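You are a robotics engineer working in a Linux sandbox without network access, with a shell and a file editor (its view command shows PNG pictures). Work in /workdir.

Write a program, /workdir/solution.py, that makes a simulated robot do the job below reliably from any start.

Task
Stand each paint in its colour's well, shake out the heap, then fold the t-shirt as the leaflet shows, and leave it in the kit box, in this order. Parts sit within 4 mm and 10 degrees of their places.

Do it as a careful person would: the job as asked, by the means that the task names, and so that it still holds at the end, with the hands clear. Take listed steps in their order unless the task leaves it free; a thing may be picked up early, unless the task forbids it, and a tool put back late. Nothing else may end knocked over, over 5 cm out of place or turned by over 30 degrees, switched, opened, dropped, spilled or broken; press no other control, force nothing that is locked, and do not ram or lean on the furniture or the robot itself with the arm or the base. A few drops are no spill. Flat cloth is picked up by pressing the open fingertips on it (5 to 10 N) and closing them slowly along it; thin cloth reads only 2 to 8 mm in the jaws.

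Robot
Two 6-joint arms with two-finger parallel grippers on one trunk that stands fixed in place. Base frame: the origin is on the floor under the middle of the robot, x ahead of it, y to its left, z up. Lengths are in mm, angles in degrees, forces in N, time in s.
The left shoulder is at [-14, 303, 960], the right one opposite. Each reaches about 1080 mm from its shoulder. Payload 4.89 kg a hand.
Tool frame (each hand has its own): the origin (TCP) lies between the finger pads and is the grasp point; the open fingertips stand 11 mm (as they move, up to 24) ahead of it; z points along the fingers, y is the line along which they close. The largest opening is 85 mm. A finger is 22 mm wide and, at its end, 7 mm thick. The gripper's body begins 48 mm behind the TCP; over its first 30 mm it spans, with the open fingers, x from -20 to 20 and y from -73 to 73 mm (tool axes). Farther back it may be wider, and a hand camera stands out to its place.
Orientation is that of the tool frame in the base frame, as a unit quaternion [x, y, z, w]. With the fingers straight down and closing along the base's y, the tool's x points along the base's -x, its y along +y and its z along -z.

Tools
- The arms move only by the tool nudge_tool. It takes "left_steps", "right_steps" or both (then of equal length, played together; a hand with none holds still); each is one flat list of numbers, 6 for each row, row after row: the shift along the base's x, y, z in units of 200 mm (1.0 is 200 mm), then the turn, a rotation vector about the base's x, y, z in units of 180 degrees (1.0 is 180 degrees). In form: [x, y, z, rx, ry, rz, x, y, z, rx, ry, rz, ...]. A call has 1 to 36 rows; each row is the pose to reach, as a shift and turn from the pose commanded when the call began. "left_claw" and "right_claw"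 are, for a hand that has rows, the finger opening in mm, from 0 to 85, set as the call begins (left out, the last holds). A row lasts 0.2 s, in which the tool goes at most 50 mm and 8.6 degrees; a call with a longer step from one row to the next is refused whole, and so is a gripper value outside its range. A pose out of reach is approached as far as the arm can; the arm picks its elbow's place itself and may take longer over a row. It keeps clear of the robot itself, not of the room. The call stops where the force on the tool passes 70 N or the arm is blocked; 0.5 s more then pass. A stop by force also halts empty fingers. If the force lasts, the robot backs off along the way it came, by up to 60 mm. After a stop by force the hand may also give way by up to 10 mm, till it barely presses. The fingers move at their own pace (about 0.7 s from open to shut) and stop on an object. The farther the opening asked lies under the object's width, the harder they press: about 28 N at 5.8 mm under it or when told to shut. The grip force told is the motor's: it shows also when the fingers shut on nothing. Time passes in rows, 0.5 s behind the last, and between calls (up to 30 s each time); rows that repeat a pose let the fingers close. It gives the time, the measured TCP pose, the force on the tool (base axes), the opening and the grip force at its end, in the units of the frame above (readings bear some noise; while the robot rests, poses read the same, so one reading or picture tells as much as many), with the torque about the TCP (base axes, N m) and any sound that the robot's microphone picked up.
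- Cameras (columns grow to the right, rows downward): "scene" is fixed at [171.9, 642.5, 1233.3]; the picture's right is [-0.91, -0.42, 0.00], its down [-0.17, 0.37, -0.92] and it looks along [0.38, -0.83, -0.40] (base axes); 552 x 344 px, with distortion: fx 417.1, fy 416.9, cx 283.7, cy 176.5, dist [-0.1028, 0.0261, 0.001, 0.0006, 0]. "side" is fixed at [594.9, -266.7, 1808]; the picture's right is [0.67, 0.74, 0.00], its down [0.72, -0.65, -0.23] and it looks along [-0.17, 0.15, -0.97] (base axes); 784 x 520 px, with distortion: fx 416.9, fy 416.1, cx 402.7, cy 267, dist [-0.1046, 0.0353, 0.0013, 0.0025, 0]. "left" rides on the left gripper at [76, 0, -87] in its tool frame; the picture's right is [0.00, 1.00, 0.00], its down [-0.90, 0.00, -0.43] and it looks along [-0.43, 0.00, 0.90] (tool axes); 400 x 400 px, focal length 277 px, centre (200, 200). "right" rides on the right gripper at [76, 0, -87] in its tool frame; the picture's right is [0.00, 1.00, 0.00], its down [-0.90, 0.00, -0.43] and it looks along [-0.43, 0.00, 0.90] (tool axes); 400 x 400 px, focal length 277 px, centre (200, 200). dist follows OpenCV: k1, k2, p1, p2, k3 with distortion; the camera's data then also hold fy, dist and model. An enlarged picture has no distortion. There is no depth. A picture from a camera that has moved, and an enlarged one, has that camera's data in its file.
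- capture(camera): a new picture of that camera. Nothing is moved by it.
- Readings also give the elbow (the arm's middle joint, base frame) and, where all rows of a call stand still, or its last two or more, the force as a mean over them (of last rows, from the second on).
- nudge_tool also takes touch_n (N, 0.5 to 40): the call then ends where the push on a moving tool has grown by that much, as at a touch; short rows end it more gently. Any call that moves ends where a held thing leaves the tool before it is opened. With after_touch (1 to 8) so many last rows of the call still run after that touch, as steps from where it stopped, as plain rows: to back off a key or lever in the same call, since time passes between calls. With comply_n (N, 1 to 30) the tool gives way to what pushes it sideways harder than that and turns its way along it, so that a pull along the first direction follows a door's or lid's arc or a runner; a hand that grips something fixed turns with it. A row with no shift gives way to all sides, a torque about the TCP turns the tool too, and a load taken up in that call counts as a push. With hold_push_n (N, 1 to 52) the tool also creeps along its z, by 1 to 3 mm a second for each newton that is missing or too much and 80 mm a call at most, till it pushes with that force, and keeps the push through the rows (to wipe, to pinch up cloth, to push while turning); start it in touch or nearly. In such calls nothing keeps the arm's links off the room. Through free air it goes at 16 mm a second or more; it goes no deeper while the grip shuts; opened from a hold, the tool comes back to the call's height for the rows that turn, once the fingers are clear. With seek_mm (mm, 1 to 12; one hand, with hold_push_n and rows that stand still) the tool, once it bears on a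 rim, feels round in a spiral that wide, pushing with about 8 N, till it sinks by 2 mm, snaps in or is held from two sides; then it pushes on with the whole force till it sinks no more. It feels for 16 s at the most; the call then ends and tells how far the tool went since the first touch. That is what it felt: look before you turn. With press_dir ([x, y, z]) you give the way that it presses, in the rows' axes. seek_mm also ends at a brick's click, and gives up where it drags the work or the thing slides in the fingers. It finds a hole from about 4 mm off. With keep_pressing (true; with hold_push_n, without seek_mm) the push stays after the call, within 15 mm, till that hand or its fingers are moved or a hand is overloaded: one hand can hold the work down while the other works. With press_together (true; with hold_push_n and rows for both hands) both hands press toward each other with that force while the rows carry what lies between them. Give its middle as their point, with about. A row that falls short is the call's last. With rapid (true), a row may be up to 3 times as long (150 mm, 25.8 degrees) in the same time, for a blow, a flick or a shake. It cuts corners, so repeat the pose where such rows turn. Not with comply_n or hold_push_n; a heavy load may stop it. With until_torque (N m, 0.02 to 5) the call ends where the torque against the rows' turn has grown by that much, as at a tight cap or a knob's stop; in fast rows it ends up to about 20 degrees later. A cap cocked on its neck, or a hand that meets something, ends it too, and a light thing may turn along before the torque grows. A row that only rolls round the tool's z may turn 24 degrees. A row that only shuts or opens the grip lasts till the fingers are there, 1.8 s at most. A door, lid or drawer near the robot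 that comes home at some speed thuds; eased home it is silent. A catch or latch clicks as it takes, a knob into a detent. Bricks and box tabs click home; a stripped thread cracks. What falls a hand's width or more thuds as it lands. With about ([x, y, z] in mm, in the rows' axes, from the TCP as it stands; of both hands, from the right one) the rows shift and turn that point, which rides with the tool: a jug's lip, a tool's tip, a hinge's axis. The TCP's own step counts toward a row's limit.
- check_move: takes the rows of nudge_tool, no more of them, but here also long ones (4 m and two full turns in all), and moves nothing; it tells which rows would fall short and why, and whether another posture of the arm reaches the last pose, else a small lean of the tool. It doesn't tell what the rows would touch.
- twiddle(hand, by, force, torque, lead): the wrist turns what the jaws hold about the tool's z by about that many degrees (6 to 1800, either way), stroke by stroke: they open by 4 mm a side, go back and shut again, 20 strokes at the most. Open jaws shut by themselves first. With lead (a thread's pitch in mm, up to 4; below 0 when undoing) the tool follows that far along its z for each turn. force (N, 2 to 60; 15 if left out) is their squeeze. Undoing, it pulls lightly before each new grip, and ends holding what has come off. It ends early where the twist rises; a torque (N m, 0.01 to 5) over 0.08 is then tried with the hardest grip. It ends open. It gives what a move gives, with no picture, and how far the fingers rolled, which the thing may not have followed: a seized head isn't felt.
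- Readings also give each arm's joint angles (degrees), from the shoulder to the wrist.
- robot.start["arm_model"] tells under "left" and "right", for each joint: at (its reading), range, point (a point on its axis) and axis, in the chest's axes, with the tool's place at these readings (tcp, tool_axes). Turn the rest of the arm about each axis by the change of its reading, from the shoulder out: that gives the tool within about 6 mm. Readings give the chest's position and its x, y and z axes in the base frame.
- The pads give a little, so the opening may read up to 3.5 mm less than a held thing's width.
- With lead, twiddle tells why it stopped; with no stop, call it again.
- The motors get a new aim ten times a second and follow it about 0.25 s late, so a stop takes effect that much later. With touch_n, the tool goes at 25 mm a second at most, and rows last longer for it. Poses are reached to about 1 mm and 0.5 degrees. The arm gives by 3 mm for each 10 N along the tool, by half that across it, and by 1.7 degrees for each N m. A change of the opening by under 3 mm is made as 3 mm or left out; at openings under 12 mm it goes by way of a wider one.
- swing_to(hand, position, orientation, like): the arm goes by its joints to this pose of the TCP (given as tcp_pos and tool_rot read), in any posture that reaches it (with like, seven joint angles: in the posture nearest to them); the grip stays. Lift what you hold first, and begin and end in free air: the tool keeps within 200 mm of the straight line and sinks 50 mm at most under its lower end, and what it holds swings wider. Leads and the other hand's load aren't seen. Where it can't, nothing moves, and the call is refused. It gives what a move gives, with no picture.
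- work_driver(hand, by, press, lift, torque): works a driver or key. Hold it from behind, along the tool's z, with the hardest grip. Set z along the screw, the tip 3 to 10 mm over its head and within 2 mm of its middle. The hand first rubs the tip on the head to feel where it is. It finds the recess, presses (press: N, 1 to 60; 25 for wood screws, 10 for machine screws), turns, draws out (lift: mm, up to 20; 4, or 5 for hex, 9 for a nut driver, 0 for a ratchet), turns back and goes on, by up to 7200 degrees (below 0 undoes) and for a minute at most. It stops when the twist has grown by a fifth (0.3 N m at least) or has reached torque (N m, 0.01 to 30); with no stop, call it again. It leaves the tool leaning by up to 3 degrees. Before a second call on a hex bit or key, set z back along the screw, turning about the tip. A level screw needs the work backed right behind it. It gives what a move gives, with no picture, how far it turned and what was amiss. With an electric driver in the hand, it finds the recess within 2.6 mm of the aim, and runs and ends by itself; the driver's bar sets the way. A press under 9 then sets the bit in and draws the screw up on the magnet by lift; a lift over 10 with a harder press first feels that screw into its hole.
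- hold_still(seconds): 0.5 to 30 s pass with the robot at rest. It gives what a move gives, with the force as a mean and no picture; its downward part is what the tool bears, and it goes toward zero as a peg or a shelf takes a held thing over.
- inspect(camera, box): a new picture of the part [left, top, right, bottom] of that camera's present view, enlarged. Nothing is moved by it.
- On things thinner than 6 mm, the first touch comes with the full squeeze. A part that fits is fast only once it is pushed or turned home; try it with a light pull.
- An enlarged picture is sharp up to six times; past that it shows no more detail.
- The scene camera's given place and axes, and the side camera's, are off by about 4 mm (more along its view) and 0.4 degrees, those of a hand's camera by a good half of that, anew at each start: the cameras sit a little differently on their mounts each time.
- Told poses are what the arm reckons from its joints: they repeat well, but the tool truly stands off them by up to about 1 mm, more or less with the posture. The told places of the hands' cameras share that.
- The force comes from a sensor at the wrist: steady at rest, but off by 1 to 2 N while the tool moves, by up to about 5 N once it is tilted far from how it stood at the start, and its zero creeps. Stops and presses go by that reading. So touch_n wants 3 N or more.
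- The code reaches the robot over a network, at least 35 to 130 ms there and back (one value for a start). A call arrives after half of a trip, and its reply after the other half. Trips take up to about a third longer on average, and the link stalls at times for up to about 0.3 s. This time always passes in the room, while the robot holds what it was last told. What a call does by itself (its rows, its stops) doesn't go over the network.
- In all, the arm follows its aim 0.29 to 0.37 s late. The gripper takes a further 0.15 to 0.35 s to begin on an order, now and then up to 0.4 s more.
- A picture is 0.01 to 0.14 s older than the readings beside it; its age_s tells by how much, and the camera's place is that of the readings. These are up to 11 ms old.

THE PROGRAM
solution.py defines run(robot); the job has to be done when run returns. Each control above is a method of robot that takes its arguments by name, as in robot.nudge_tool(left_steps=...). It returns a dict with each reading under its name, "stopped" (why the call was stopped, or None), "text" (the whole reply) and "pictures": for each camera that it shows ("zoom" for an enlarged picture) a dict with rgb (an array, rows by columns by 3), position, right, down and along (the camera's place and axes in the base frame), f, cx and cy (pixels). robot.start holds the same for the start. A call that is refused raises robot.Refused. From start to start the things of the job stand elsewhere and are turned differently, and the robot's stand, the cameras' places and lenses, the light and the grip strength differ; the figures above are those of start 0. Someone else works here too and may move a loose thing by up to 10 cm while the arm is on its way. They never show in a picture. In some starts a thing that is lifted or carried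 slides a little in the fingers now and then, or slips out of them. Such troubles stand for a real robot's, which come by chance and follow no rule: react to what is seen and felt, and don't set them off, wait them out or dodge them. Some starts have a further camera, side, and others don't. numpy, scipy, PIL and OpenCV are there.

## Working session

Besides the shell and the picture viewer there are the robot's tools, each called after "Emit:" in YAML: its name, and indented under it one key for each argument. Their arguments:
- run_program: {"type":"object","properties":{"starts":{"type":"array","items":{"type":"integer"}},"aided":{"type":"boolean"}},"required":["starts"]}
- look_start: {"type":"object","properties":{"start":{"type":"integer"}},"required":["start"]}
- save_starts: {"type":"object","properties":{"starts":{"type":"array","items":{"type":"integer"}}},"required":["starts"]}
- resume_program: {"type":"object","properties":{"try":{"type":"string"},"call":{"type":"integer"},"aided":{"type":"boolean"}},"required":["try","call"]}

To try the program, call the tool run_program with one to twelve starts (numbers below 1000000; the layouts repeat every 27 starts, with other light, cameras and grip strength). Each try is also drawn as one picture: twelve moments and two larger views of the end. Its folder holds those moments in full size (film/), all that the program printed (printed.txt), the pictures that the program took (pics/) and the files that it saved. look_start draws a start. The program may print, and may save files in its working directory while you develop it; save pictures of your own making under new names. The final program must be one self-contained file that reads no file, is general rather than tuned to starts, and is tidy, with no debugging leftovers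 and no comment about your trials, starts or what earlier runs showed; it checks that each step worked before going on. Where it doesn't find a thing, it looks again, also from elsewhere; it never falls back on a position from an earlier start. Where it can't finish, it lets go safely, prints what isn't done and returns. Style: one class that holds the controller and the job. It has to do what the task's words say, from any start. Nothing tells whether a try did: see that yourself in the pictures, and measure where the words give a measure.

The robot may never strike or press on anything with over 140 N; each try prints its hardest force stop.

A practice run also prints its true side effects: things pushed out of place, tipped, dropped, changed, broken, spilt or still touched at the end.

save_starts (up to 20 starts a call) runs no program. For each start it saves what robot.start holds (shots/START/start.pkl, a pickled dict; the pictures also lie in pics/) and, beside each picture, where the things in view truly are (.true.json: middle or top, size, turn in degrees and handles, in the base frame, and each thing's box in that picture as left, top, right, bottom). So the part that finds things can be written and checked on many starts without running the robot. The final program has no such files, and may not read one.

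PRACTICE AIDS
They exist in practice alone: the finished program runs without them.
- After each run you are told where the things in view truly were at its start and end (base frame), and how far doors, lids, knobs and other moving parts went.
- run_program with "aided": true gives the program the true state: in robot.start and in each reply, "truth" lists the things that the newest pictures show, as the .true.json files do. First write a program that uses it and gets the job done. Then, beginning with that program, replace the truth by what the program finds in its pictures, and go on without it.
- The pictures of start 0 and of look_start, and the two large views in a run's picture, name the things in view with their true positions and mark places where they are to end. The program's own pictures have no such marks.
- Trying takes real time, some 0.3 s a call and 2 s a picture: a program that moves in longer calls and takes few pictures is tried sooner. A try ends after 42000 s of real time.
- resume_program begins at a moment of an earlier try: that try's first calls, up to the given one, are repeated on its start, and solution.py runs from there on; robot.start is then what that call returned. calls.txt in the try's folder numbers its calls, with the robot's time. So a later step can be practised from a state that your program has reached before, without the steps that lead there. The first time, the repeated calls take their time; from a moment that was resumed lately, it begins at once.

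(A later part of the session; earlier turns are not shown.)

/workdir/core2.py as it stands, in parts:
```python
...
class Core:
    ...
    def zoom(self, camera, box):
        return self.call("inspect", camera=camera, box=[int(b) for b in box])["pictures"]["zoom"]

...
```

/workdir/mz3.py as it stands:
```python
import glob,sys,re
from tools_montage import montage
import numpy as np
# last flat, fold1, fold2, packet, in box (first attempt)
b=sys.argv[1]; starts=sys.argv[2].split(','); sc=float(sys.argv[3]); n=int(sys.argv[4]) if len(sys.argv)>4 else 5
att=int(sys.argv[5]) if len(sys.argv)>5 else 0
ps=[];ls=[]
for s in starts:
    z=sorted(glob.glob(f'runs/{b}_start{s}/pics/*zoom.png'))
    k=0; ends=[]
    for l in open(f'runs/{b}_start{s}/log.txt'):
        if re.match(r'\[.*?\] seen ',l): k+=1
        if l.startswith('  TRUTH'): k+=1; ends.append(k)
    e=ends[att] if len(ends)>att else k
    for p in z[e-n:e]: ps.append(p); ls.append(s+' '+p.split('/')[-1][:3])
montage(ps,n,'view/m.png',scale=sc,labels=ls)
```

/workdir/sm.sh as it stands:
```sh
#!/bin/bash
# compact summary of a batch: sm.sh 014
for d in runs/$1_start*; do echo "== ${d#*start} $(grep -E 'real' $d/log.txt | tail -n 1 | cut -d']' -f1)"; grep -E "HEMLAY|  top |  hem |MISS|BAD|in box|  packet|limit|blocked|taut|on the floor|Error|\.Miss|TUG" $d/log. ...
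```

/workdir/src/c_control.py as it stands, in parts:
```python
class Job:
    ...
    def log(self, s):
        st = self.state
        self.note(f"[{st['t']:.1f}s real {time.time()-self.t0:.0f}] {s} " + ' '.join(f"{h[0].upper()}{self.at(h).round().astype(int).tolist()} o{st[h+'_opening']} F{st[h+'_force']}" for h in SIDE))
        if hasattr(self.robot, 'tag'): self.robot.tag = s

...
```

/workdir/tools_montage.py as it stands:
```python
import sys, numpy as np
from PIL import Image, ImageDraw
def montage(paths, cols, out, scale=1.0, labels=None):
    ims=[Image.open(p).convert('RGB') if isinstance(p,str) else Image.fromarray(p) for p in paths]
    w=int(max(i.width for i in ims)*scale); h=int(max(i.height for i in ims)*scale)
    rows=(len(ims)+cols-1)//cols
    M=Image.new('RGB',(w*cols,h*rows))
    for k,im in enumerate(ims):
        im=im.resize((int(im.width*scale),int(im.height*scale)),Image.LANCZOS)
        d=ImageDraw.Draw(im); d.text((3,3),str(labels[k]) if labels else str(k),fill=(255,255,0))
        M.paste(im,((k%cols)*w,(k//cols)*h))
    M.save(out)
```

Emit:
run_program:
  starts: [135,138,140,144,145,149,150,154,157,159,160,161]
  aided: true

```text
start 135: the program ran to its end; ended at 452 s after 230 calls; force stops 0; side effects: none; picture: runs/015_start135/film.png
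truly, at the start (base frame, mm): kit box middle [421.0, -195.0, 757.0], turned 64.0 degrees; red fabric paint middle [460.0, -141.0, 766.0], turned 64.0 degrees; orange fabric paint middle [468.0, -291.0, 766.0], turned 64.0 degrees; green fabric paint middle [430.0, -199.0, 766.0], turned 64.0 degrees; blue fabric paint middle [530.0, -172.0, 766.0], turned 64.0 degrees; purple fabric paint middle [399.0, -255.0, 766.0], turned 64.0 degrees; black fabric paint middle [503.0, -232.0, 766.0], turned 64.0 degrees; kit box inside top [443.0, -206.0, 745.0], turned 64.0 degrees; yellow t-shirt middle [874.0, -281.0, 772.0], its own corners (two of the hem, then the upper outer ends) [[794.0, -280.0, 741.0], [867.0, -277.0, 741.0], [917.0, -382.0, 741.0], [823.0, -200.0, 741.0]], the middle of its top edge [956.0, -308.0, 745.0], 20% lying open; stamping kit leaflet middle [788.0, 123.0, 873.0], turned -87.0 degrees
truly, at the end (base frame, mm): kit box middle [425.0, -190.0, 757.0], turned 64.0 degrees; red fabric paint middle [252.0, -222.0, 766.0], turned 58.0 degrees; orange fabric paint middle [270.0, -185.0, 766.0], turned 59.0 degrees; green fabric paint middle [288.0, -148.0, 766.0], turned 58.0 degrees; blue fabric paint middle [306.0, -111.0, 766.0], turned 63.0 degrees; purple fabric paint middle [324.0, -74.0, 766.0], turned 69.0 degrees; black fabric paint middle [341.0, -37.0, 766.0], turned 68.0 degrees; kit box inside top [447.0, -201.0, 745.0], turned 64.0 degrees; yellow t-shirt middle [462.0, -204.0, 762.0], its own corners (two of the hem, then the upper outer ends) [[398.0, -194.0, 750.0], [441.0, -148.0, 747.0], [416.0, -145.0, 751.0], [409.0, -215.0, 762.0]], the middle of its top edge [338.0, -175.0, 747.0], 26% lying open

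start 138: the program ran to its end; ended at 443 s after 223 calls; force stops 0; side effects: none; picture: runs/015_start138/film.png
truly, at the start (base frame, mm): kit box middle [600.0, -18.0, 757.0], turned 1.0 degrees; red fabric paint middle [666.0, -29.0, 766.0], turned 1.0 degrees; orange fabric paint middle [535.0, -103.0, 766.0], turned 1.0 degrees; green fabric paint middle [600.0, -28.0, 766.0], turned 1.0 degrees; blue fabric paint middle [669.0, -105.0, 766.0], turned 1.0 degrees; purple fabric paint middle [536.0, -25.0, 766.0], turned 1.0 degrees; black fabric paint middle [603.0, -108.0, 766.0], turned 1.0 degrees; kit box inside top [600.0, -43.0, 745.0], turned 1.0 degrees; yellow t-shirt middle [955.0, -121.0, 772.0], its own corners (two of the hem, then the upper outer ends) [[876.0, -111.0, 741.0], [949.0, -117.0, 741.0], [984.0, -228.0, 741.0], [915.0, -35.0, 741.0]], the middle of its top edge [1033.0, -160.0, 745.0], 20% lying open; stamping kit leaflet middle [880.0, 286.0, 873.0], turned -84.0 degrees
truly, at the end (base frame, mm): kit box middle [594.0, -16.0, 757.0], turned 0.0 degrees; red fabric paint middle [491.0, 126.0, 766.0], turned 0.0 degrees; orange fabric paint middle [532.0, 126.0, 766.0], turned -1.0 degrees; green fabric paint middle [574.0, 126.0, 766.0], turned 0.0 degrees; blue fabric paint middle [615.0, 125.0, 766.0], turned -1.0 degrees; purple fabric paint middle [656.0, 126.0, 766.0], turned -2.0 degrees; black fabric paint middle [697.0, 126.0, 766.0], turned -3.0 degrees; kit box inside top [594.0, -41.0, 745.0], turned 0.0 degrees; yellow t-shirt middle [599.0, -54.0, 761.0], its own corners (two of the hem, then the upper outer ends) [[556.0, 11.0, 750.0], [660.0, 5.0, 747.0], [595.0, -45.0, 756.0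], [558.0, 2.0, 760.0]], the middle of its top edge [624.0, 63.0, 750.0], 27% lying open

start 140: the program ran to its end; ended at 455 s after 237 calls; force stops 0; side effects: none; picture: runs/015_start140/film.png
truly, at the start (base frame, mm): kit box middle [471.0, -42.0, 757.0], turned -125.0 degrees; red fabric paint middle [424.0, -89.0, 766.0], turned -125.0 degrees; orange fabric paint middle [441.0, 61.0, 766.0], turned -125.0 degrees; green fabric paint middle [463.0, -36.0, 766.0], turned -125.0 degrees; blue fabric paint middle [360.0, -47.0, 766.0], turned -125.0 degrees; purple fabric paint middle [503.0, 14.0, 766.0], turned -125.0 degrees; black fabric paint middle [397.0, 8.0, 766.0], turned -125.0 degrees; kit box inside top [451.0, -27.0, 745.0], turned -125.0 degrees; yellow t-shirt middle [857.0, -71.0, 772.0], its own corners (two of the hem, then the upper outer ends) [[787.0, -108.0, 741.0], [849.0, -71.0, 741.0], [943.0, -140.0, 741.0], [775.0, -24.0, 741.0]], the middle of its top edge [942.0, -57.0, 745.0], 21% lying open; stamping kit leaflet middle [821.0, 255.0, 873.0], turned -87.0 degrees
truly, at the end (base frame, mm): kit box middle [475.0, -39.0, 757.0], turned -125.0 degrees; red fabric paint middle [649.0, -35.0, 766.0], turned -125.0 degrees; orange fabric paint middle [626.0, -69.0, 766.0], turned -125.0 degrees; green fabric paint middle [601.0, -103.0, 766.0], turned -123.0 degrees; blue fabric paint middle [578.0, -137.0, 766.0], turned -125.0 degrees; purple fabric paint middle [555.0, -171.0, 766.0], turned -118.0 degrees; black fabric paint middle [531.0, -204.0, 766.0], turned -125.0 degrees; kit box inside top [454.0, -24.0, 745.0], turned -125.0 degrees; yellow t-shirt middle [442.0, -22.0, 762.0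], its own corners (two of the hem, then the upper outer ends) [[538.0, -39.0, 747.0], [462.0, -81.0, 749.0], [437.0, -66.0, 765.0], [497.0, -30.0, 754.0]], the middle of its top edge [538.0, -92.0, 747.0], 26% lying open; stamping kit leaflet middle [821.0, 255.0, 873.0], turned -87.0 degrees

start 144: the program ran to its end; ended at 431 s after 221 calls; force stops 0; side effects: none; picture: runs/015_start144/film.png
truly, at the start (base frame, mm): kit box middle [476.0, -43.0, 757.0], turned 52.0 degrees; red fabric paint middle [526.0, 2.0, 766.0], turned 52.0 degrees; orange fabric paint middle [502.0, -147.0, 766.0], turned 52.0 degrees; green fabric paint middle [484.0, -49.0, 766.0], turned 52.0 degrees; blue fabric paint middle [587.0, -44.0, 766.0], turned 52.0 degrees; purple fabric paint middle [441.0, -97.0, 766.0], turned 52.0 degrees; black fabric paint middle [548.0, -97.0, 766.0], turned 52.0 degrees; kit box inside top [496.0, -58.0, 745.0], turned 52.0 degrees; yellow t-shirt middle [832.0, -55.0, 772.0], its own corners (two of the hem, then the upper outer ends) [[754.0, -67.0, 741.0], [825.0, -52.0, 741.0], [890.0, -149.0, 741.0], [770.0, 16.0, 741.0]], the middle of its top edge [918.0, -70.0, 745.0], 21% lying open; stamping kit leaflet middle [805.0, 300.0, 873.0], turned -90.0 degrees
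truly, at the end (base frame, mm): kit box middle [478.0, -41.0, 757.0], turned 51.0 degrees; red fabric paint middle [303.0, -33.0, 766.0], turned 45.0 degrees; orange fabric paint middle [328.0, -1.0, 766.0], turned 47.0 degrees; green fabric paint middle [354.0, 31.0, 766.0], turned 46.0 degrees; blue fabric paint middle [380.0, 62.0, 766.0], turned 50.0 degrees; purple fabric paint middle [405.0, 95.0, 766.0], turned 55.0 degrees; black fabric paint middle [431.0, 128.0, 766.0], turned 54.0 degrees; kit box inside top [497.0, -57.0, 745.0], turned 51.0 degrees; yellow t-shirt middle [506.0, -63.0, 762.0], its own corners (two of the hem, then the upper outer ends) [[425.0, -50.0, 750.0], [471.0, 9.0, 749.0], [503.0, 3.0, 772.0], [448.0, -69.0, 758.0]], the middle of its top edge [411.0, -8.0, 747.0], 26% lying open; stamping kit leaflet middle [805.0, 300.0, 873.0], turned -90.0 degrees

start 145: the program ran to its end; ended at 400 s after 222 calls; force stops 0; side effects: none; picture: runs/015_start145/film.png
truly, at the start (base frame, mm): kit box middle [384.0, 23.0, 757.0], turned -162.0 degrees; red fabric paint middle [317.0, 15.0, 766.0], turned -162.0 degrees; orange fabric paint middle [421.0, 123.0, 766.0], turned -162.0 degrees; green fabric paint middle [381.0, 33.0, 766.0], turned -162.0 degrees; blue fabric paint middle [292.0, 87.0, 766.0], turned -162.0 degrees; purple fabric paint middle [443.0, 48.0, 766.0], turned -162.0 degrees; black fabric paint middle [354.0, 108.0, 766.0], turned -162.0 degrees; kit box inside top [376.0, 47.0, 745.0], turned -162.0 degrees; yellow t-shirt middle [839.0, -71.0, 772.0], its own corners (two of the hem, then the upper outer ends) [[762.0, -89.0, 741.0], [832.0, -69.0, 741.0], [904.0, -161.0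, 741.0], [773.0, -4.0, 741.0]], the middle of its top edge [926.0, -80.0, 745.0], 21% lying open; stamping kit leaflet middle [764.0, 310.0, 873.0], turned -105.0 degrees
truly, at the end (base frame, mm): kit box middle [384.0, 25.0, 757.0], turned -162.0 degrees; red fabric paint middle [526.0, -78.0, 766.0], turned -159.0 degrees; orange fabric paint middle [486.0, -90.0, 766.0], turned -167.0 degrees; green fabric paint middle [447.0, -104.0, 766.0], turned -168.0 degrees; blue fabric paint middle [408.0, -115.0, 766.0], turned -164.0 degrees; purple fabric paint middle [368.0, -128.0, 766.0], turned -161.0 degrees; black fabric paint middle [329.0, -140.0, 766.0], turned -162.0 degrees; kit box inside top [376.0, 49.0, 745.0], turned -162.0 degrees; yellow t-shirt middle [372.0, 73.0, 761.0], its own corners (two of the hem, then the upper outer ends) [[423.0, 9.0, 752.0], [368.0, -27.0, 749.0], [393.0, 67.0, 761.0], [423.0, 55.0, 765.0]], the middle of its top edge [423.0, -31.0, 747.0], 25% lying open; stamping kit leaflet middle [764.0, 310.0, 873.0], turned -105.0 degrees

start 149: the program ran to its end; ended at 392 s after 226 calls; force stops 0; side effects: none; picture: runs/015_start149/film.png
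truly, at the start (base frame, mm): kit box middle [543.0, 123.0, 757.0], turned 156.0 degrees; red fabric paint middle [488.0, 161.0, 766.0], turned 156.0 degrees; orange fabric paint middle [638.0, 172.0, 766.0], turned 156.0 degrees; green fabric paint middle [547.0, 132.0, 766.0], turned 156.0 degrees; blue fabric paint middle [517.0, 231.0, 766.0], turned 156.0 degrees; purple fabric paint middle [604.0, 102.0, 766.0], turned 156.0 degrees; black fabric paint middle [578.0, 206.0, 766.0], turned 156.0 degrees; kit box inside top [553.0, 146.0, 745.0], turned 156.0 degrees; yellow t-shirt middle [891.0, -125.0, 772.0], its own corners (two of the hem, then the upper outer ends) [[813.0, -137.0, 741.0], [884.0, -122.0, 741.0], [949.0, -219.0, 741.0], [829.0, -54.0, 741.0]], the middle of its top edge [977.0, -140.0, 745.0], 20% lying open; stamping kit leaflet middle [858.0, 215.0, 873.0], turned -86.0 degrees
truly, at the end (base frame, mm): kit box middle [541.0, 126.0, 757.0], turned 158.0 degrees; red fabric paint middle [583.0, -44.0, 766.0], turned 152.0 degrees; orange fabric paint middle [545.0, -29.0, 766.0], turned 146.0 degrees; green fabric paint middle [505.0, -12.0, 766.0], turned 157.0 degrees; blue fabric paint middle [468.0, 3.0, 766.0], turned 161.0 degrees; purple fabric paint middle [430.0, 19.0, 766.0], turned 158.0 degrees; black fabric paint middle [392.0, 34.0, 766.0], turned 165.0 degrees; kit box inside top [551.0, 149.0, 745.0], turned 158.0 degrees; yellow t-shirt middle [557.0, 169.0, 763.0], its own corners (two of the hem, then the upper outer ends) [[573.0, 98.0, 751.0], [508.0, 115.0, 748.0], [526.0, 171.0, 755.0], [596.0, 110.0, 758.0]], the middle of its top edge [492.0, 66.0, 747.0], 25% lying open

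start 150: the program ran to its end; ended at 634 s after 308 calls; force stops 0; side effects: none; picture: runs/015_start150/film.png
truly, at the start (base frame, mm): kit box middle [490.0, -27.0, 757.0], turned 125.0 degrees; red fabric paint middle [463.0, 34.0, 766.0], turned 125.0 degrees; orange fabric paint middle [597.0, -34.0, 766.0], turned 125.0 degrees; green fabric paint middle [498.0, -21.0, 766.0], turned 125.0 degrees; blue fabric paint middle [524.0, 79.0, 766.0], turned 125.0 degrees; purple fabric paint middle [531.0, -76.0, 766.0], turned 125.0 degrees; black fabric paint middle [563.0, 26.0, 766.0], turned 125.0 degrees; kit box inside top [511.0, -13.0, 745.0], turned 125.0 degrees; yellow t-shirt middle [905.0, -166.0, 772.0], its own corners (two of the hem, then the upper outer ends) [[827.0, -158.0, 741.0], [899.0, -162.0, 741.0], [938.0, -272.0, 741.0], [864.0, -81.0, 741.0]], the middle of its top edge [984.0, -202.0, 745.0], 20% lying open; stamping kit leaflet middle [837.0, 171.0, 873.0], turned -90.0 degrees
truly, at the end (base frame, mm): kit box middle [489.0, -27.0, 757.0], turned 125.0 degrees; red fabric paint middle [433.0, -193.0, 766.0], turned 129.0 degrees; orange fabric paint middle [409.0, -159.0, 766.0], turned 128.0 degrees; green fabric paint middle [385.0, -124.0, 766.0], turned 127.0 degrees; blue fabric paint middle [362.0, -91.0, 766.0], turned 127.0 degrees; purple fabric paint middle [338.0, -57.0, 766.0], turned 131.0 degrees; black fabric paint middle [314.0, -24.0, 766.0], turned 128.0 degrees; kit box inside top [510.0, -13.0, 745.0], turned 125.0 degrees; yellow t-shirt middle [261.0, -215.0, 690.0], its own corners (two of the hem, then the upper outer ends) [[288.0, -202.0, 745.0], [340.0, -380.0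, 702.0], [406.0, -205.0, 750.0], [252.0, -143.0, 465.0]], the middle of its top edge [231.0, -58.0, 712.0], 33% lying open
Not done: folding the t-shirt into the box ().

start 154: the program ran to its end; ended at 371 s after 201 calls; force stops 0; side effects: none; picture: runs/015_start154/film.png
truly, at the start (base frame, mm): kit box middle [468.0, 44.0, 757.0], turned -99.0 degrees; red fabric paint middle [446.0, -19.0, 766.0], turned -99.0 degrees; orange fabric paint middle [396.0, 123.0, 766.0], turned -99.0 degrees; green fabric paint middle [458.0, 46.0, 766.0], turned -99.0 degrees; blue fabric paint middle [370.0, -9.0, 766.0], turned -99.0 degrees; purple fabric paint middle [473.0, 108.0, 766.0], turned -99.0 degrees; black fabric paint middle [379.0, 57.0, 766.0], turned -99.0 degrees; kit box inside top [444.0, 48.0, 745.0], turned -99.0 degrees; yellow t-shirt middle [877.0, -187.0, 772.0], its own corners (two of the hem, then the upper outer ends) [[799.0, -168.0, 741.0], [871.0, -182.0, 741.0], [895.0, -296.0, 741.0], [846.0, -97.0, 741.0]], the middle of its top edge [950.0, -233.0, 745.0], 20% lying open; stamping kit leaflet middle [840.0, 228.0, 873.0], turned -70.0 degrees
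truly, at the end (base frame, mm): kit box middle [471.0, 47.0, 757.0], turned -99.0 degrees; red fabric paint middle [626.0, 124.0, 766.0], turned -97.0 degrees; orange fabric paint middle [619.0, 84.0, 766.0], turned -101.0 degrees; green fabric paint middle [613.0, 44.0, 766.0], turned -100.0 degrees; blue fabric paint middle [606.0, 4.0, 766.0], turned -98.0 degrees; purple fabric paint middle [600.0, -38.0, 766.0], turned -99.0 degrees; black fabric paint middle [594.0, -78.0, 766.0], turned -99.0 degrees; kit box inside top [446.0, 50.0, 745.0], turned -99.0 degrees; yellow t-shirt middle [427.0, 49.0, 762.0], its own corners (two of the hem, then the upper outer ends) [[507.0, 69.0, 749.0], [499.0, 4.0, 747.0], [456.0, 78.0, 768.0], [489.0, 60.0, 754.0]], the middle of its top edge [541.0, 21.0, 747.0], 25% lying open

start 157: the program ran to its end; ended at 670 s after 324 calls; force stops 0; side effects: none; picture: runs/015_start157/film.png
truly, at the start (base frame, mm): kit box middle [586.0, 103.0, 757.0], turned -175.0 degrees; red fabric paint middle [519.0, 110.0, 766.0], turned -175.0 degrees; orange fabric paint middle [645.0, 192.0, 766.0], turned -175.0 degrees; green fabric paint middle [585.0, 113.0, 766.0], turned -175.0 degrees; blue fabric paint middle [511.0, 185.0, 766.0], turned -175.0 degrees; purple fabric paint middle [649.0, 114.0, 766.0], turned -175.0 degrees; black fabric paint middle [577.0, 193.0, 766.0], turned -175.0 degrees; kit box inside top [584.0, 128.0, 745.0], turned -175.0 degrees; yellow t-shirt middle [969.0, -122.0, 772.0], its own corners (two of the hem, then the upper outer ends) [[889.0, -120.0, 741.0], [962.0, -117.0, 741.0], [1011.0, -223.0, 741.0], [919.0, -41.0, 741.0]], the middle of its top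 edge [1051.0, -150.0, 745.0], 21% lying open
truly, at the end (base frame, mm): kit box middle [585.0, 104.0, 757.0], turned -175.0 degrees; red fabric paint middle [700.0, -28.0, 766.0], turned -175.0 degrees; orange fabric paint middle [658.0, -31.0, 766.0], turned -176.0 degrees; green fabric paint middle [616.0, -34.0, 766.0], turned -175.0 degrees; blue fabric paint middle [576.0, -38.0, 766.0], turned -175.0 degrees; purple fabric paint middle [535.0, -41.0, 766.0], turned -175.0 degrees; black fabric paint middle [495.0, -45.0, 766.0], turned -176.0 degrees; kit box inside top [583.0, 129.0, 745.0], turned -175.0 degrees; yellow t-shirt middle [350.0, -188.0, 751.0], its own corners (two of the hem, then the upper outer ends) [[422.0, -208.0, 786.0], [286.0, -340.0, 667.0], [513.0, -284.0, 741.0], [250.0, -82.0, 751.0]], the middle of its top edge [443.0, -182.0, 752.0], 34% lying open
Not done: folding the t-shirt into the box ().

start 159: the program ran to its end; ended at 640 s after 322 calls; force stops 0; side effects: none; picture: runs/015_start159/film.png
truly, at the start (base frame, mm): kit box middle [437.0, 66.0, 757.0], turned -58.0 degrees; red fabric paint middle [462.0, 4.0, 766.0], turned -58.0 degrees; orange fabric paint middle [331.0, 77.0, 766.0], turned -58.0 degrees; green fabric paint middle [428.0, 61.0, 766.0], turned -58.0 degrees; blue fabric paint middle [399.0, -39.0, 766.0], turned -58.0 degrees; purple fabric paint middle [398.0, 117.0, 766.0], turned -58.0 degrees; black fabric paint middle [362.0, 16.0, 766.0], turned -58.0 degrees; kit box inside top [416.0, 52.0, 745.0], turned -58.0 degrees; yellow t-shirt middle [839.0, -25.0, 772.0], its own corners (two of the hem, then the upper outer ends) [[760.0, -33.0, 741.0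], [832.0, -21.0, 741.0], [893.0, -121.0, 741.0], [780.0, 50.0, 741.0]], the middle of its top edge [923.0, -43.0, 745.0], 21% lying open; stamping kit leaflet middle [795.0, 323.0, 873.0], turned -100.0 degrees
truly, at the end (base frame, mm): kit box middle [435.0, 65.0, 757.0], turned -57.0 degrees; red fabric paint middle [499.0, 228.0, 766.0], turned -63.0 degrees; orange fabric paint middle [521.0, 193.0, 766.0], turned -61.0 degrees; green fabric paint middle [543.0, 159.0, 766.0], turned -57.0 degrees; blue fabric paint middle [564.0, 124.0, 766.0], turned -58.0 degrees; purple fabric paint middle [587.0, 89.0, 766.0], turned -58.0 degrees; black fabric paint middle [609.0, 55.0, 766.0], turned -56.0 degrees; kit box inside top [414.0, 51.0, 745.0], turned -57.0 degrees; yellow t-shirt middle [401.0, 40.0, 763.0], its own corners (two of the hem, then the upper outer ends) [[425.0, 113.0, 748.0], [491.0, 38.0, 750.0], [427.0, 68.0, 748.0], [428.0, 90.0, 754.0]], the middle of its top edge [489.0, 98.0, 748.0], 24% lying open; stamping kit leaflet middle [795.0, 323.0, 873.0], turned -100.0 degrees

start 160: the program ran to its end; ended at 388 s after 208 calls; force stops 0; side effects: none; picture: runs/015_start160/film.png
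truly, at the start (base frame, mm): kit box middle [543.0, 78.0, 757.0], turned -143.0 degrees; red fabric paint middle [483.0, 47.0, 766.0], turned -143.0 degrees; orange fabric paint middle [544.0, 184.0, 766.0], turned -143.0 degrees; green fabric paint middle [537.0, 86.0, 766.0], turned -143.0 degrees; blue fabric paint middle [435.0, 107.0, 766.0], turned -143.0 degrees; purple fabric paint middle [590.0, 121.0, 766.0], turned -143.0 degrees; black fabric paint middle [487.0, 148.0, 766.0], turned -143.0 degrees; kit box inside top [527.0, 98.0, 745.0], turned -143.0 degrees; yellow t-shirt middle [927.0, -12.0, 772.0], its own corners (two of the hem, then the upper outer ends) [[847.0, -10.0, 741.0], [920.0, -8.0, 741.0], [968.0, -114.0, 741.0], [878.0, 69.0, 741.0]], the middle of its top edge [1008.0, -41.0, 745.0], 21% lying open; stamping kit leaflet middle [890.0, 352.0, 873.0], turned -86.0 degrees
truly, at the end (base frame, mm): kit box middle [545.0, 77.0, 757.0], turned -142.0 degrees; red fabric paint middle [713.0, 29.0, 766.0], turned -141.0 degrees; orange fabric paint middle [681.0, 3.0, 766.0], turned -141.0 degrees; green fabric paint middle [647.0, -22.0, 766.0], turned -138.0 degrees; blue fabric paint middle [615.0, -47.0, 766.0], turned -140.0 degrees; purple fabric paint middle [583.0, -72.0, 766.0], turned -141.0 degrees; black fabric paint middle [550.0, -97.0, 766.0], turned -139.0 degrees; kit box inside top [530.0, 97.0, 745.0], turned -142.0 degrees; yellow t-shirt middle [520.0, 117.0, 763.0], its own corners (two of the hem, then the upper outer ends) [[585.0, 88.0, 748.0], [534.0, 26.0, 753.0], [532.0, 79.0, 751.0], [588.0, 110.0, 770.0]], the middle of its top edge [592.0, 27.0, 747.0], 26% lying open; stamping kit leaflet middle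 [890.0, 352.0, 873.0], turned -86.0 degrees

start 161: the program ran to its end; ended at 439 s after 220 calls; force stops 0; side effects: none; picture: runs/015_start161/film.png
truly, at the start (base frame, mm): kit box middle [484.0, -39.0, 757.0], turned -124.0 degrees; red fabric paint middle [437.0, -88.0, 766.0], turned -124.0 degrees; orange fabric paint middle [450.0, 62.0, 766.0], turned -124.0 degrees; green fabric paint middle [475.0, -34.0, 766.0], turned -124.0 degrees; blue fabric paint middle [373.0, -47.0, 766.0], turned -124.0 degrees; purple fabric paint middle [514.0, 17.0, 766.0], turned -124.0 degrees; black fabric paint middle [407.0, 9.0, 766.0], turned -124.0 degrees; kit box inside top [463.0, -26.0, 745.0], turned -124.0 degrees; yellow t-shirt middle [899.0, -181.0, 772.0], its own corners (two of the hem, then the upper outer ends) [[820.0, -176.0, 741.0], [893.0, -177.0, 741.0], [937.0, -285.0, 741.0], [854.0, -98.0, 741.0]], the middle of its top edge [980.0, -213.0, 745.0], 21% lying open; stamping kit leaflet middle [853.0, 304.0, 873.0], turned -86.0 degrees
truly, at the end (base frame, mm): kit box middle [488.0, -33.0, 757.0], turned -124.0 degrees; red fabric paint middle [661.0, -27.0, 766.0], turned -124.0 degrees; orange fabric paint middle [639.0, -62.0, 766.0], turned -125.0 degrees; green fabric paint middle [615.0, -95.0, 766.0], turned -123.0 degrees; blue fabric paint middle [593.0, -130.0, 766.0], turned -123.0 degrees; purple fabric paint middle [570.0, -164.0, 766.0], turned -125.0 degrees; black fabric paint middle [547.0, -198.0, 766.0], turned -123.0 degrees; kit box inside top [467.0, -19.0, 745.0], turned -124.0 degrees; yellow t-shirt middle [456.0, -15.0, 764.0], its own corners (two of the hem, then the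 upper outer ends) [[508.0, -27.0, 752.0], [481.0, -53.0, 748.0], [497.0, -62.0, 750.0], [484.0, -26.0, 778.0]], the middle of its top edge [555.0, -90.0, 747.0], 26% lying open; stamping kit leaflet middle [853.0, 304.0, 873.0], turned -86.0 degrees
```

```bash
cd /workdir; ./sm.sh 015; python mz3.py 015 135,138,140,144,145,149,154,159,160,161 0.5 5
```

```text
== 135 [448.0s real 6035
h(inf p24 a31)|h(13.6 a45)|T 508|h(13.8 p7896 a91)|T 489|h(3.3 a99)| top 129 [243. 251.]| F|h(2.8 a123)| top 48 [202. 226.]| F|h(2.3 a135)| top 12 [204. 207.]| packet [227. -34. 3.] 211 [188. 222.]| in box 177 225 fill 0.84 print 7664 [ -90. -133.] [92. 93.]|
== 138 [439.1s real 5724
h(inf a33)|h(12.0 a51)|T 504|h(13.2 p7512 a97)|T 485|h(2.1 a101)| top 122 [236. 251.]| F|h(0.8 a138)| top 9 [197. 203.]| packet [329. -16. -2.] 221 [228. 180.]| in box 181 217 fill 0.90 print 7360 [ -86. -131.] [96. 87.]|
== 140 [451.3s real 5965
@73 MISS the purple paint slipped out of the fingers|h(inf p44 a32)|h(inf a46)|T 511|h(14.1 p6168 a93)|T 475|h(1.4 a105)| top 121 [241. 253.]| W|h(1.9 a147)| top -8 [210. 192.]| packet [274. -2. 2.] 211 [188. 222.]| in box 186 228 fill 0.88 print 7116 [ -94. -139.] [92. 89.]|
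== 144 [427.8s real 5453
h(inf a32)|h(12.4 a50)|T 504|h(13.4 p7196 a105)|T 499|h(1.4 a108)| top 109 [238. 255.]| F|h(1.0 a142)| top -3 [198. 208.]| packet [239. -3. 3.] 217 [226. 184.]| in box 178 218 fill 0.89 print 7220 [ -90. -133.] [88. 87.]|
== 145 [397.2s real 5137
h(inf p48 a30)|h(inf p36 a42)|T 502|h(13.4 p7344 a97)|T 483|h(1.4 a104)| top 119 [238. 252.]| W|h(1.6 a145)| top 1 [200. 232.]| packet [225. 14. -14.] 209 [190. 214.]| in box 187 220 fill 0.85 print 6560 [-108. -143.] [84. 83.]|
== 149 [389.0s real 4568
@191 MISS the orange paint slipped out of the fingers|h(inf a31)|h(inf a45)|T 487|h(1.7 a105)| top 119 [245. 249.]| F|h(2.4 a140)| top 6 [188. 202.]| packet [292. 15. 2.] 210 [219. 176.]| in box 180 229 fill 0.85 print 6792 [ -90. -141.] [92. 87.]|
== 150 [630.1s real 9854
h(inf a32)|h(9.8 a57)|T 478|h(2.0 a102)| top 131 [239. 245.]| F|h(1.9 a141)| top 0 [197. 220.]| packet [262. -25. 1.] 211 [196. 216.]| in box 190 206 fill 0.82 print 6316 [-104. -143.] [86. 63.]|x:length 206.0 BAD|@5245 MISS the folded t-shirt's length is amiss|h(inf p8 a33)|h(inf a45)|T 488|h(2.2 a98)| top 122 [253. 225.]| F|h(1.1 p8308 a140)| top 6 [206. 188.]|h(inf a42)|T 453| if time.time() - self.t0 > 9500: raise TimeoutError|TimeoutError|
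== 154 [367.1s real 4709
h(inf a31)|h(inf a52)|T 484|h(1.6 a104)| top 125 [241. 245.]| F|h(0.9 a142)| top 1 [199. 225.]| packet [297. -43. 3.] 212 [178. 220.]| in box 177 216 fill 0.90 print 7364 [ -82. -135.] [96. 83.]|
== 157 [667.0s real 10066
h(inf a33)|h(inf a44)|T 474|h(1.4 a97)| top 138 [246. 239.]| W|h(1.4 a146)| top 6 [240. 244.]| packet [315. -20. 0.] 212 [174. 218.]| in box 178 204 fill 0.88 print 6408 [ -92. -139.] [86. 65.]|x:length 204.0 BAD|@5137 MISS the folded t-shirt's length is amiss|h(inf a30)|h(inf p40 a45)|T 452|h(10.7 a82)|T 400|h(6.5 p1668 a100)| top 101 [225. 198.]| W|h(2.3 p7868 a136)| top 7 [202. 190.]|h(inf a47)|T 449| if time.time() - self.t0 > 9500: raise TimeoutError|TimeoutError|
== 159 [636.6s real 9915
h(inf a31)|h(9.7 a50)|T 516|@1781 MISS the t-shirt slipped or caught|h(inf a25)|h(10.0 a48)|T 421|h(inf p2248 a46)|T 380|h(12.9 a106)|T 471|h(4.1 p68 a106)| top 107 [231. 237.]| F|h(3.4 p7092 a130)| top 2 [209. 176.]|h(12.3 a52)|T 512|h(13.1 p7476 a90)|T 474|h(2.6 a105)| top 115 [252. 233.]| F|h(1.8 a142)| top 1 [195. 235.]| packet [218. 67. 2.] 218 [222. 175.]| in box 171 218 fill 0.89 print 8032 [ -90. -139.] [90. 83.]|
== 160 [384.7s real 4997
h(inf a34)|h(inf p68 a47)|T 472|h(1.7 a99)| top 133 [235. 252.]| W|h(1.2 a145)| top -1 [201. 242.]| packet [339. 56. 1.] 208 [219. 176.]| in box 188 213 fill 0.88 print 7248 [-100. -139.] [90. 79.]|
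== 161 [436.0s real 5748
h(inf a31)|h(11.1 a54)|T 512|h(13.4 p8388 a96)|T 434|h(3.1 a105)| top 111 [228. 226.]| F|h(2.3 a139)| top 10 [232. 206.]| packet [310. -23. -1.] 216 [174. 226.]| in box 171 224 fill 0.92 print 8284 [ -86. -135.] [86. 89.]|
```

View /workdir/view/m.png

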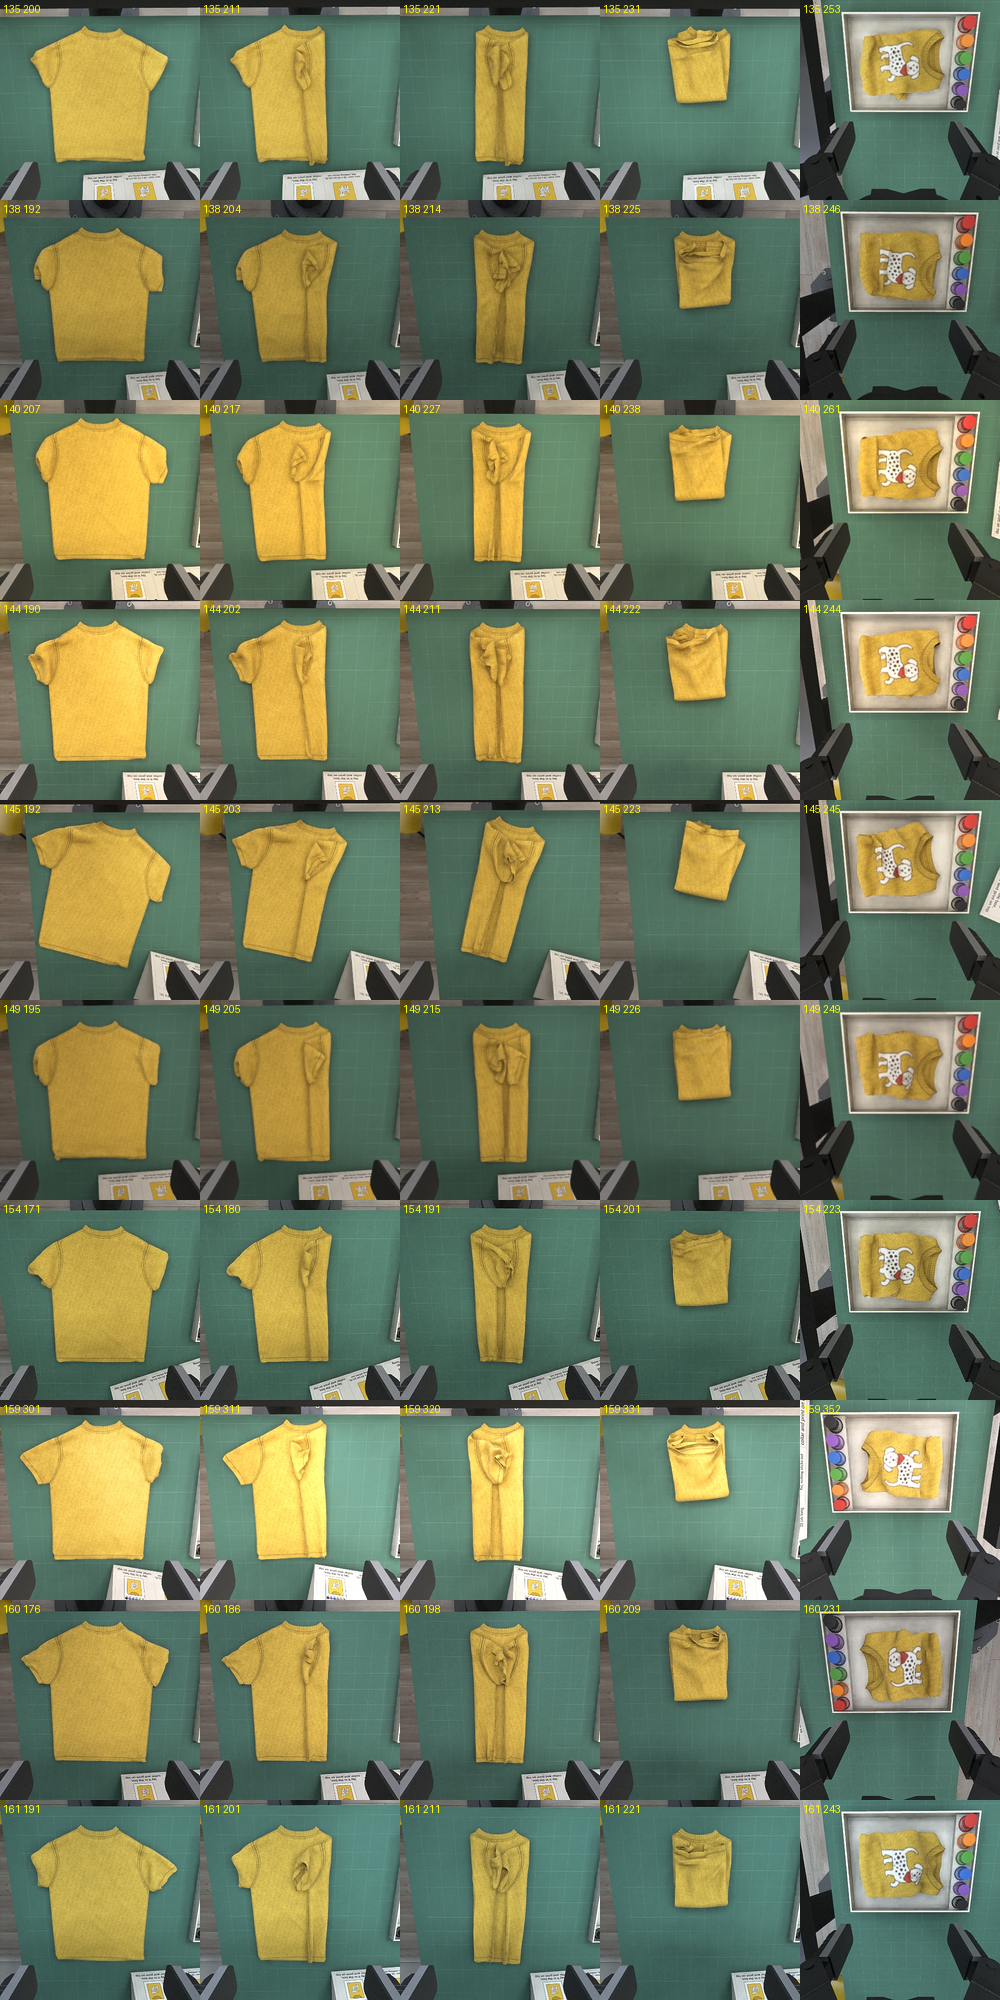

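```bash
cd /workdir; grep -h TRUTH runs/015_*/log.txt | python -c "
import sys,ast
for l in sys.stdin:
    t=ast.literal_eval(l[8:]); print(t['top_z'],[int(c[2]) for c in t['corners']],'neck',t['neck'],'c',t['centre'],[c[::2] for c in t['own_corners'][:2]])"; for s in 150 157 138 149; do grep -A9 "  strip" runs/015_start$s/log.txt | head -1; grep -E -B1 "over box" runs/015_start$s/log.txt | cut -c1-150;  grep -A2 "over box" runs/015_start$s/log.txt | tail -1 | cut -c1-150; done
cat > v12.py <<'E'
import glob,sys,re
from PIL import Image
import numpy as np
rows=[]
for s in sys.argv[2].split(','):
    d=f'runs/{sys.argv[1]}_start{s}'; z=sorted(glob.glob(d+'/pics/*zoom.png')); k=0
    for l in open(d+'/log.txt'):
        if re.match(r'\[.*?\] seen ',l): k+=1
        if l.startswith('  TRUTH'): break
    sc=[p for p in sorted(glob.glob(d+'/pics/*scene.png')) if p<z[k]][-1]
    a=Image.open(z[k-1]).convert('RGB'); w=a.width; a=a.crop((w*.25,w*.05,w*.75,w*.55)).resize((340,340),Image.LANCZOS)
    b=Image.open(z[k]).convert('RGB'); w=b.width; b=b.crop((w*.15,0,w*.85,w*.62)).resize((384,340),Image.LANCZOS)
    c=Image.open(sc).convert('RGB').crop((60,0,400,340))
    rows.append(np.hstack([np.array(x) for x in (a,c,b)]))
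Image.fromarray(np.vstack(rows)).save('view/m.png')
E
python v12.py 015 150,157,138,149
```

```text
792.0 [761, 753, 752, 752] neck [503.0, 247.0, 747.0] c [380.0, 222.0, 763.0] [[442.0, 750.0], [421.0, 747.0]]
793.0 [756, 748, 751, 746] neck [587.0, 215.0, 750.0] c [471.0, 238.0, 762.0] [[535.0, 751.0], [531.0, 747.0]]
788.0 [754, 760, 754, 753] neck [550.0, 250.0, 747.0] c [432.0, 252.0, 762.0] [[519.0, 747.0], [481.0, 749.0]]
790.0 [761, 766, 761, 753] neck [501.0, 266.0, 747.0] c [394.0, 251.0, 762.0] [[464.0, 750.0], [465.0, 750.0]]
799.0 [759, 778, 754, 746] neck [463.0, 298.0, 747.0] c [351.0, 280.0, 762.0] [[425.0, 753.0], [444.0, 749.0]]
796.0 [779, 749, 753, 757] neck [543.0, 255.0, 747.0] c [423.0, 275.0, 763.0] [[483.0, 751.0], [492.0, 748.0]]
798.0 [758, 778, 755, 747] neck [514.0, 269.0, 748.0] c [412.0, 241.0, 764.0] [[497.0, 752.0], [499.0, 749.0]]
793.0 [778, 753, 751, 758] neck [533.0, 199.0, 747.0] c [416.0, 208.0, 762.0] [[492.0, 749.0], [494.0, 747.0]]
801.0 [766, 793, 752, 751] neck [578.0, 236.0, 747.0] c [467.0, 239.0, 766.0] [[547.0, 750.0], [529.0, 753.0]]
793.0 [776, 746, 760, 773] neck [523.0, 325.0, 747.0] c [418.0, 324.0, 763.0] [[478.0, 748.0], [492.0, 750.0]]
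797.0 [754, 775, 753, 752] neck [576.0, 322.0, 747.0] c [463.0, 320.0, 764.0] [[525.0, 748.0], [543.0, 753.0]]
797.0 [779, 758, 753, 746] neck [556.0, 222.0, 747.0] c [433.0, 229.0, 764.0] [[482.0, 752.0], [475.0, 748.0]]
  strip [264. -32.   1.] [430. 418.] [32. 44.]
[365.8s real 4859] pinched L[456, 36, 776, -89, 0, -26] o8.4 F[-1.3, -0.4, 2.0] R[458, -79, 775, 91, 0, 0] o7.2 F[0.7, 0.7, 0.9]
[370.1s real 4997] over box L[549, 298, 1052, -90, 1, -26] o8.4 F[-0.2, -0.9, -1.0] R[548, 182, 1054, 90, 0, 0] o7.2 F[0.1, 0.3, -0.6]
[373.9s real 5127] laid L[366, 302, 786, -91, -5, -35] o8.4 F[1.2, -0.2, 1.9] R[363, 184, 791, 90, 0, 0] o7.2 F[0.8, 1.7, 0.9]
  strip [315. -21.   0.] [422. 414.] [40. 48.]
[374.7s real 4795] pinched L[512, 38, 775, -90, 0, 0] o7.6 F[1.3, -0.7, 2.7] R[512, -77, 776, 90, 0, 26] o7.6 F[-0.4, -1.1, 2.0]
[379.2s real 4916] over box L[602, 299, 1053, -90, 0, 0] o7.6 F[0.3, 0.0, 0.2] R[602, 183, 1052, 90, 0, 26] o7.6 F[-0.6, -1.0, 0.5]
[382.9s real 5033] laid L[417, 297, 791, -90, 0, 0] o7.6 F[1.1, -0.3, 1.8] R[418, 182, 789, 91, 0, 26] o7.6 F[0.5, -1.1, 3.3]
  strip [332. -18.  -2.] [408. 407.] [54. 55.]
[399.4s real 5047] pinched L[536, 33, 776, -92, -1, -26] o4.7 F[0.8, -0.4, 1.9] R[532, -82, 774, 88, 0, 0] o6.0 F[-0.3, 0.4, 0.7]
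[403.8s real 5192] over box L[591, 297, 1051, -90, -1, -26] o4.7 F[0.4, -1.5, 0.8] R[590, 182, 1054, 90, 0, 0] o6.0 F[0.0, -0.1, -0.8]
[407.6s real 5358] laid L[407, 298, 789, -90, -1, -26] o4.7 F[1.6, -0.8, 2.9] R[405, 182, 790, 90, 0, 0] o6.0 F[0.8, -0.1, 0.2]
  strip [289.  13.   2.] [420. 414.] [42. 48.]
[347.2s real 3768] pinched L[484, 78, 775, -88, 0, 0] o6.8 F[1.0, -0.8, 1.6] R[487, -36, 777, 92, -1, 26] o7.5 F[0.7, 0.7, 2.2]
[351.4s real 3924] over box L[552, 334, 1053, -90, 0, 0] o6.8 F[0.0, -0.2, -0.7] R[551, 219, 1052, 90, -1, 26] o7.3 F[1.1, 0.6, 0.1]
[355.1s real 4106] laid L[370, 336, 790, -90, -7, -5] o6.8 F[1.3, -0.9, 0.7] R[367, 219, 788, 90, -1, 26] o7.5 F[2.2, 0.6, 3.2]
```

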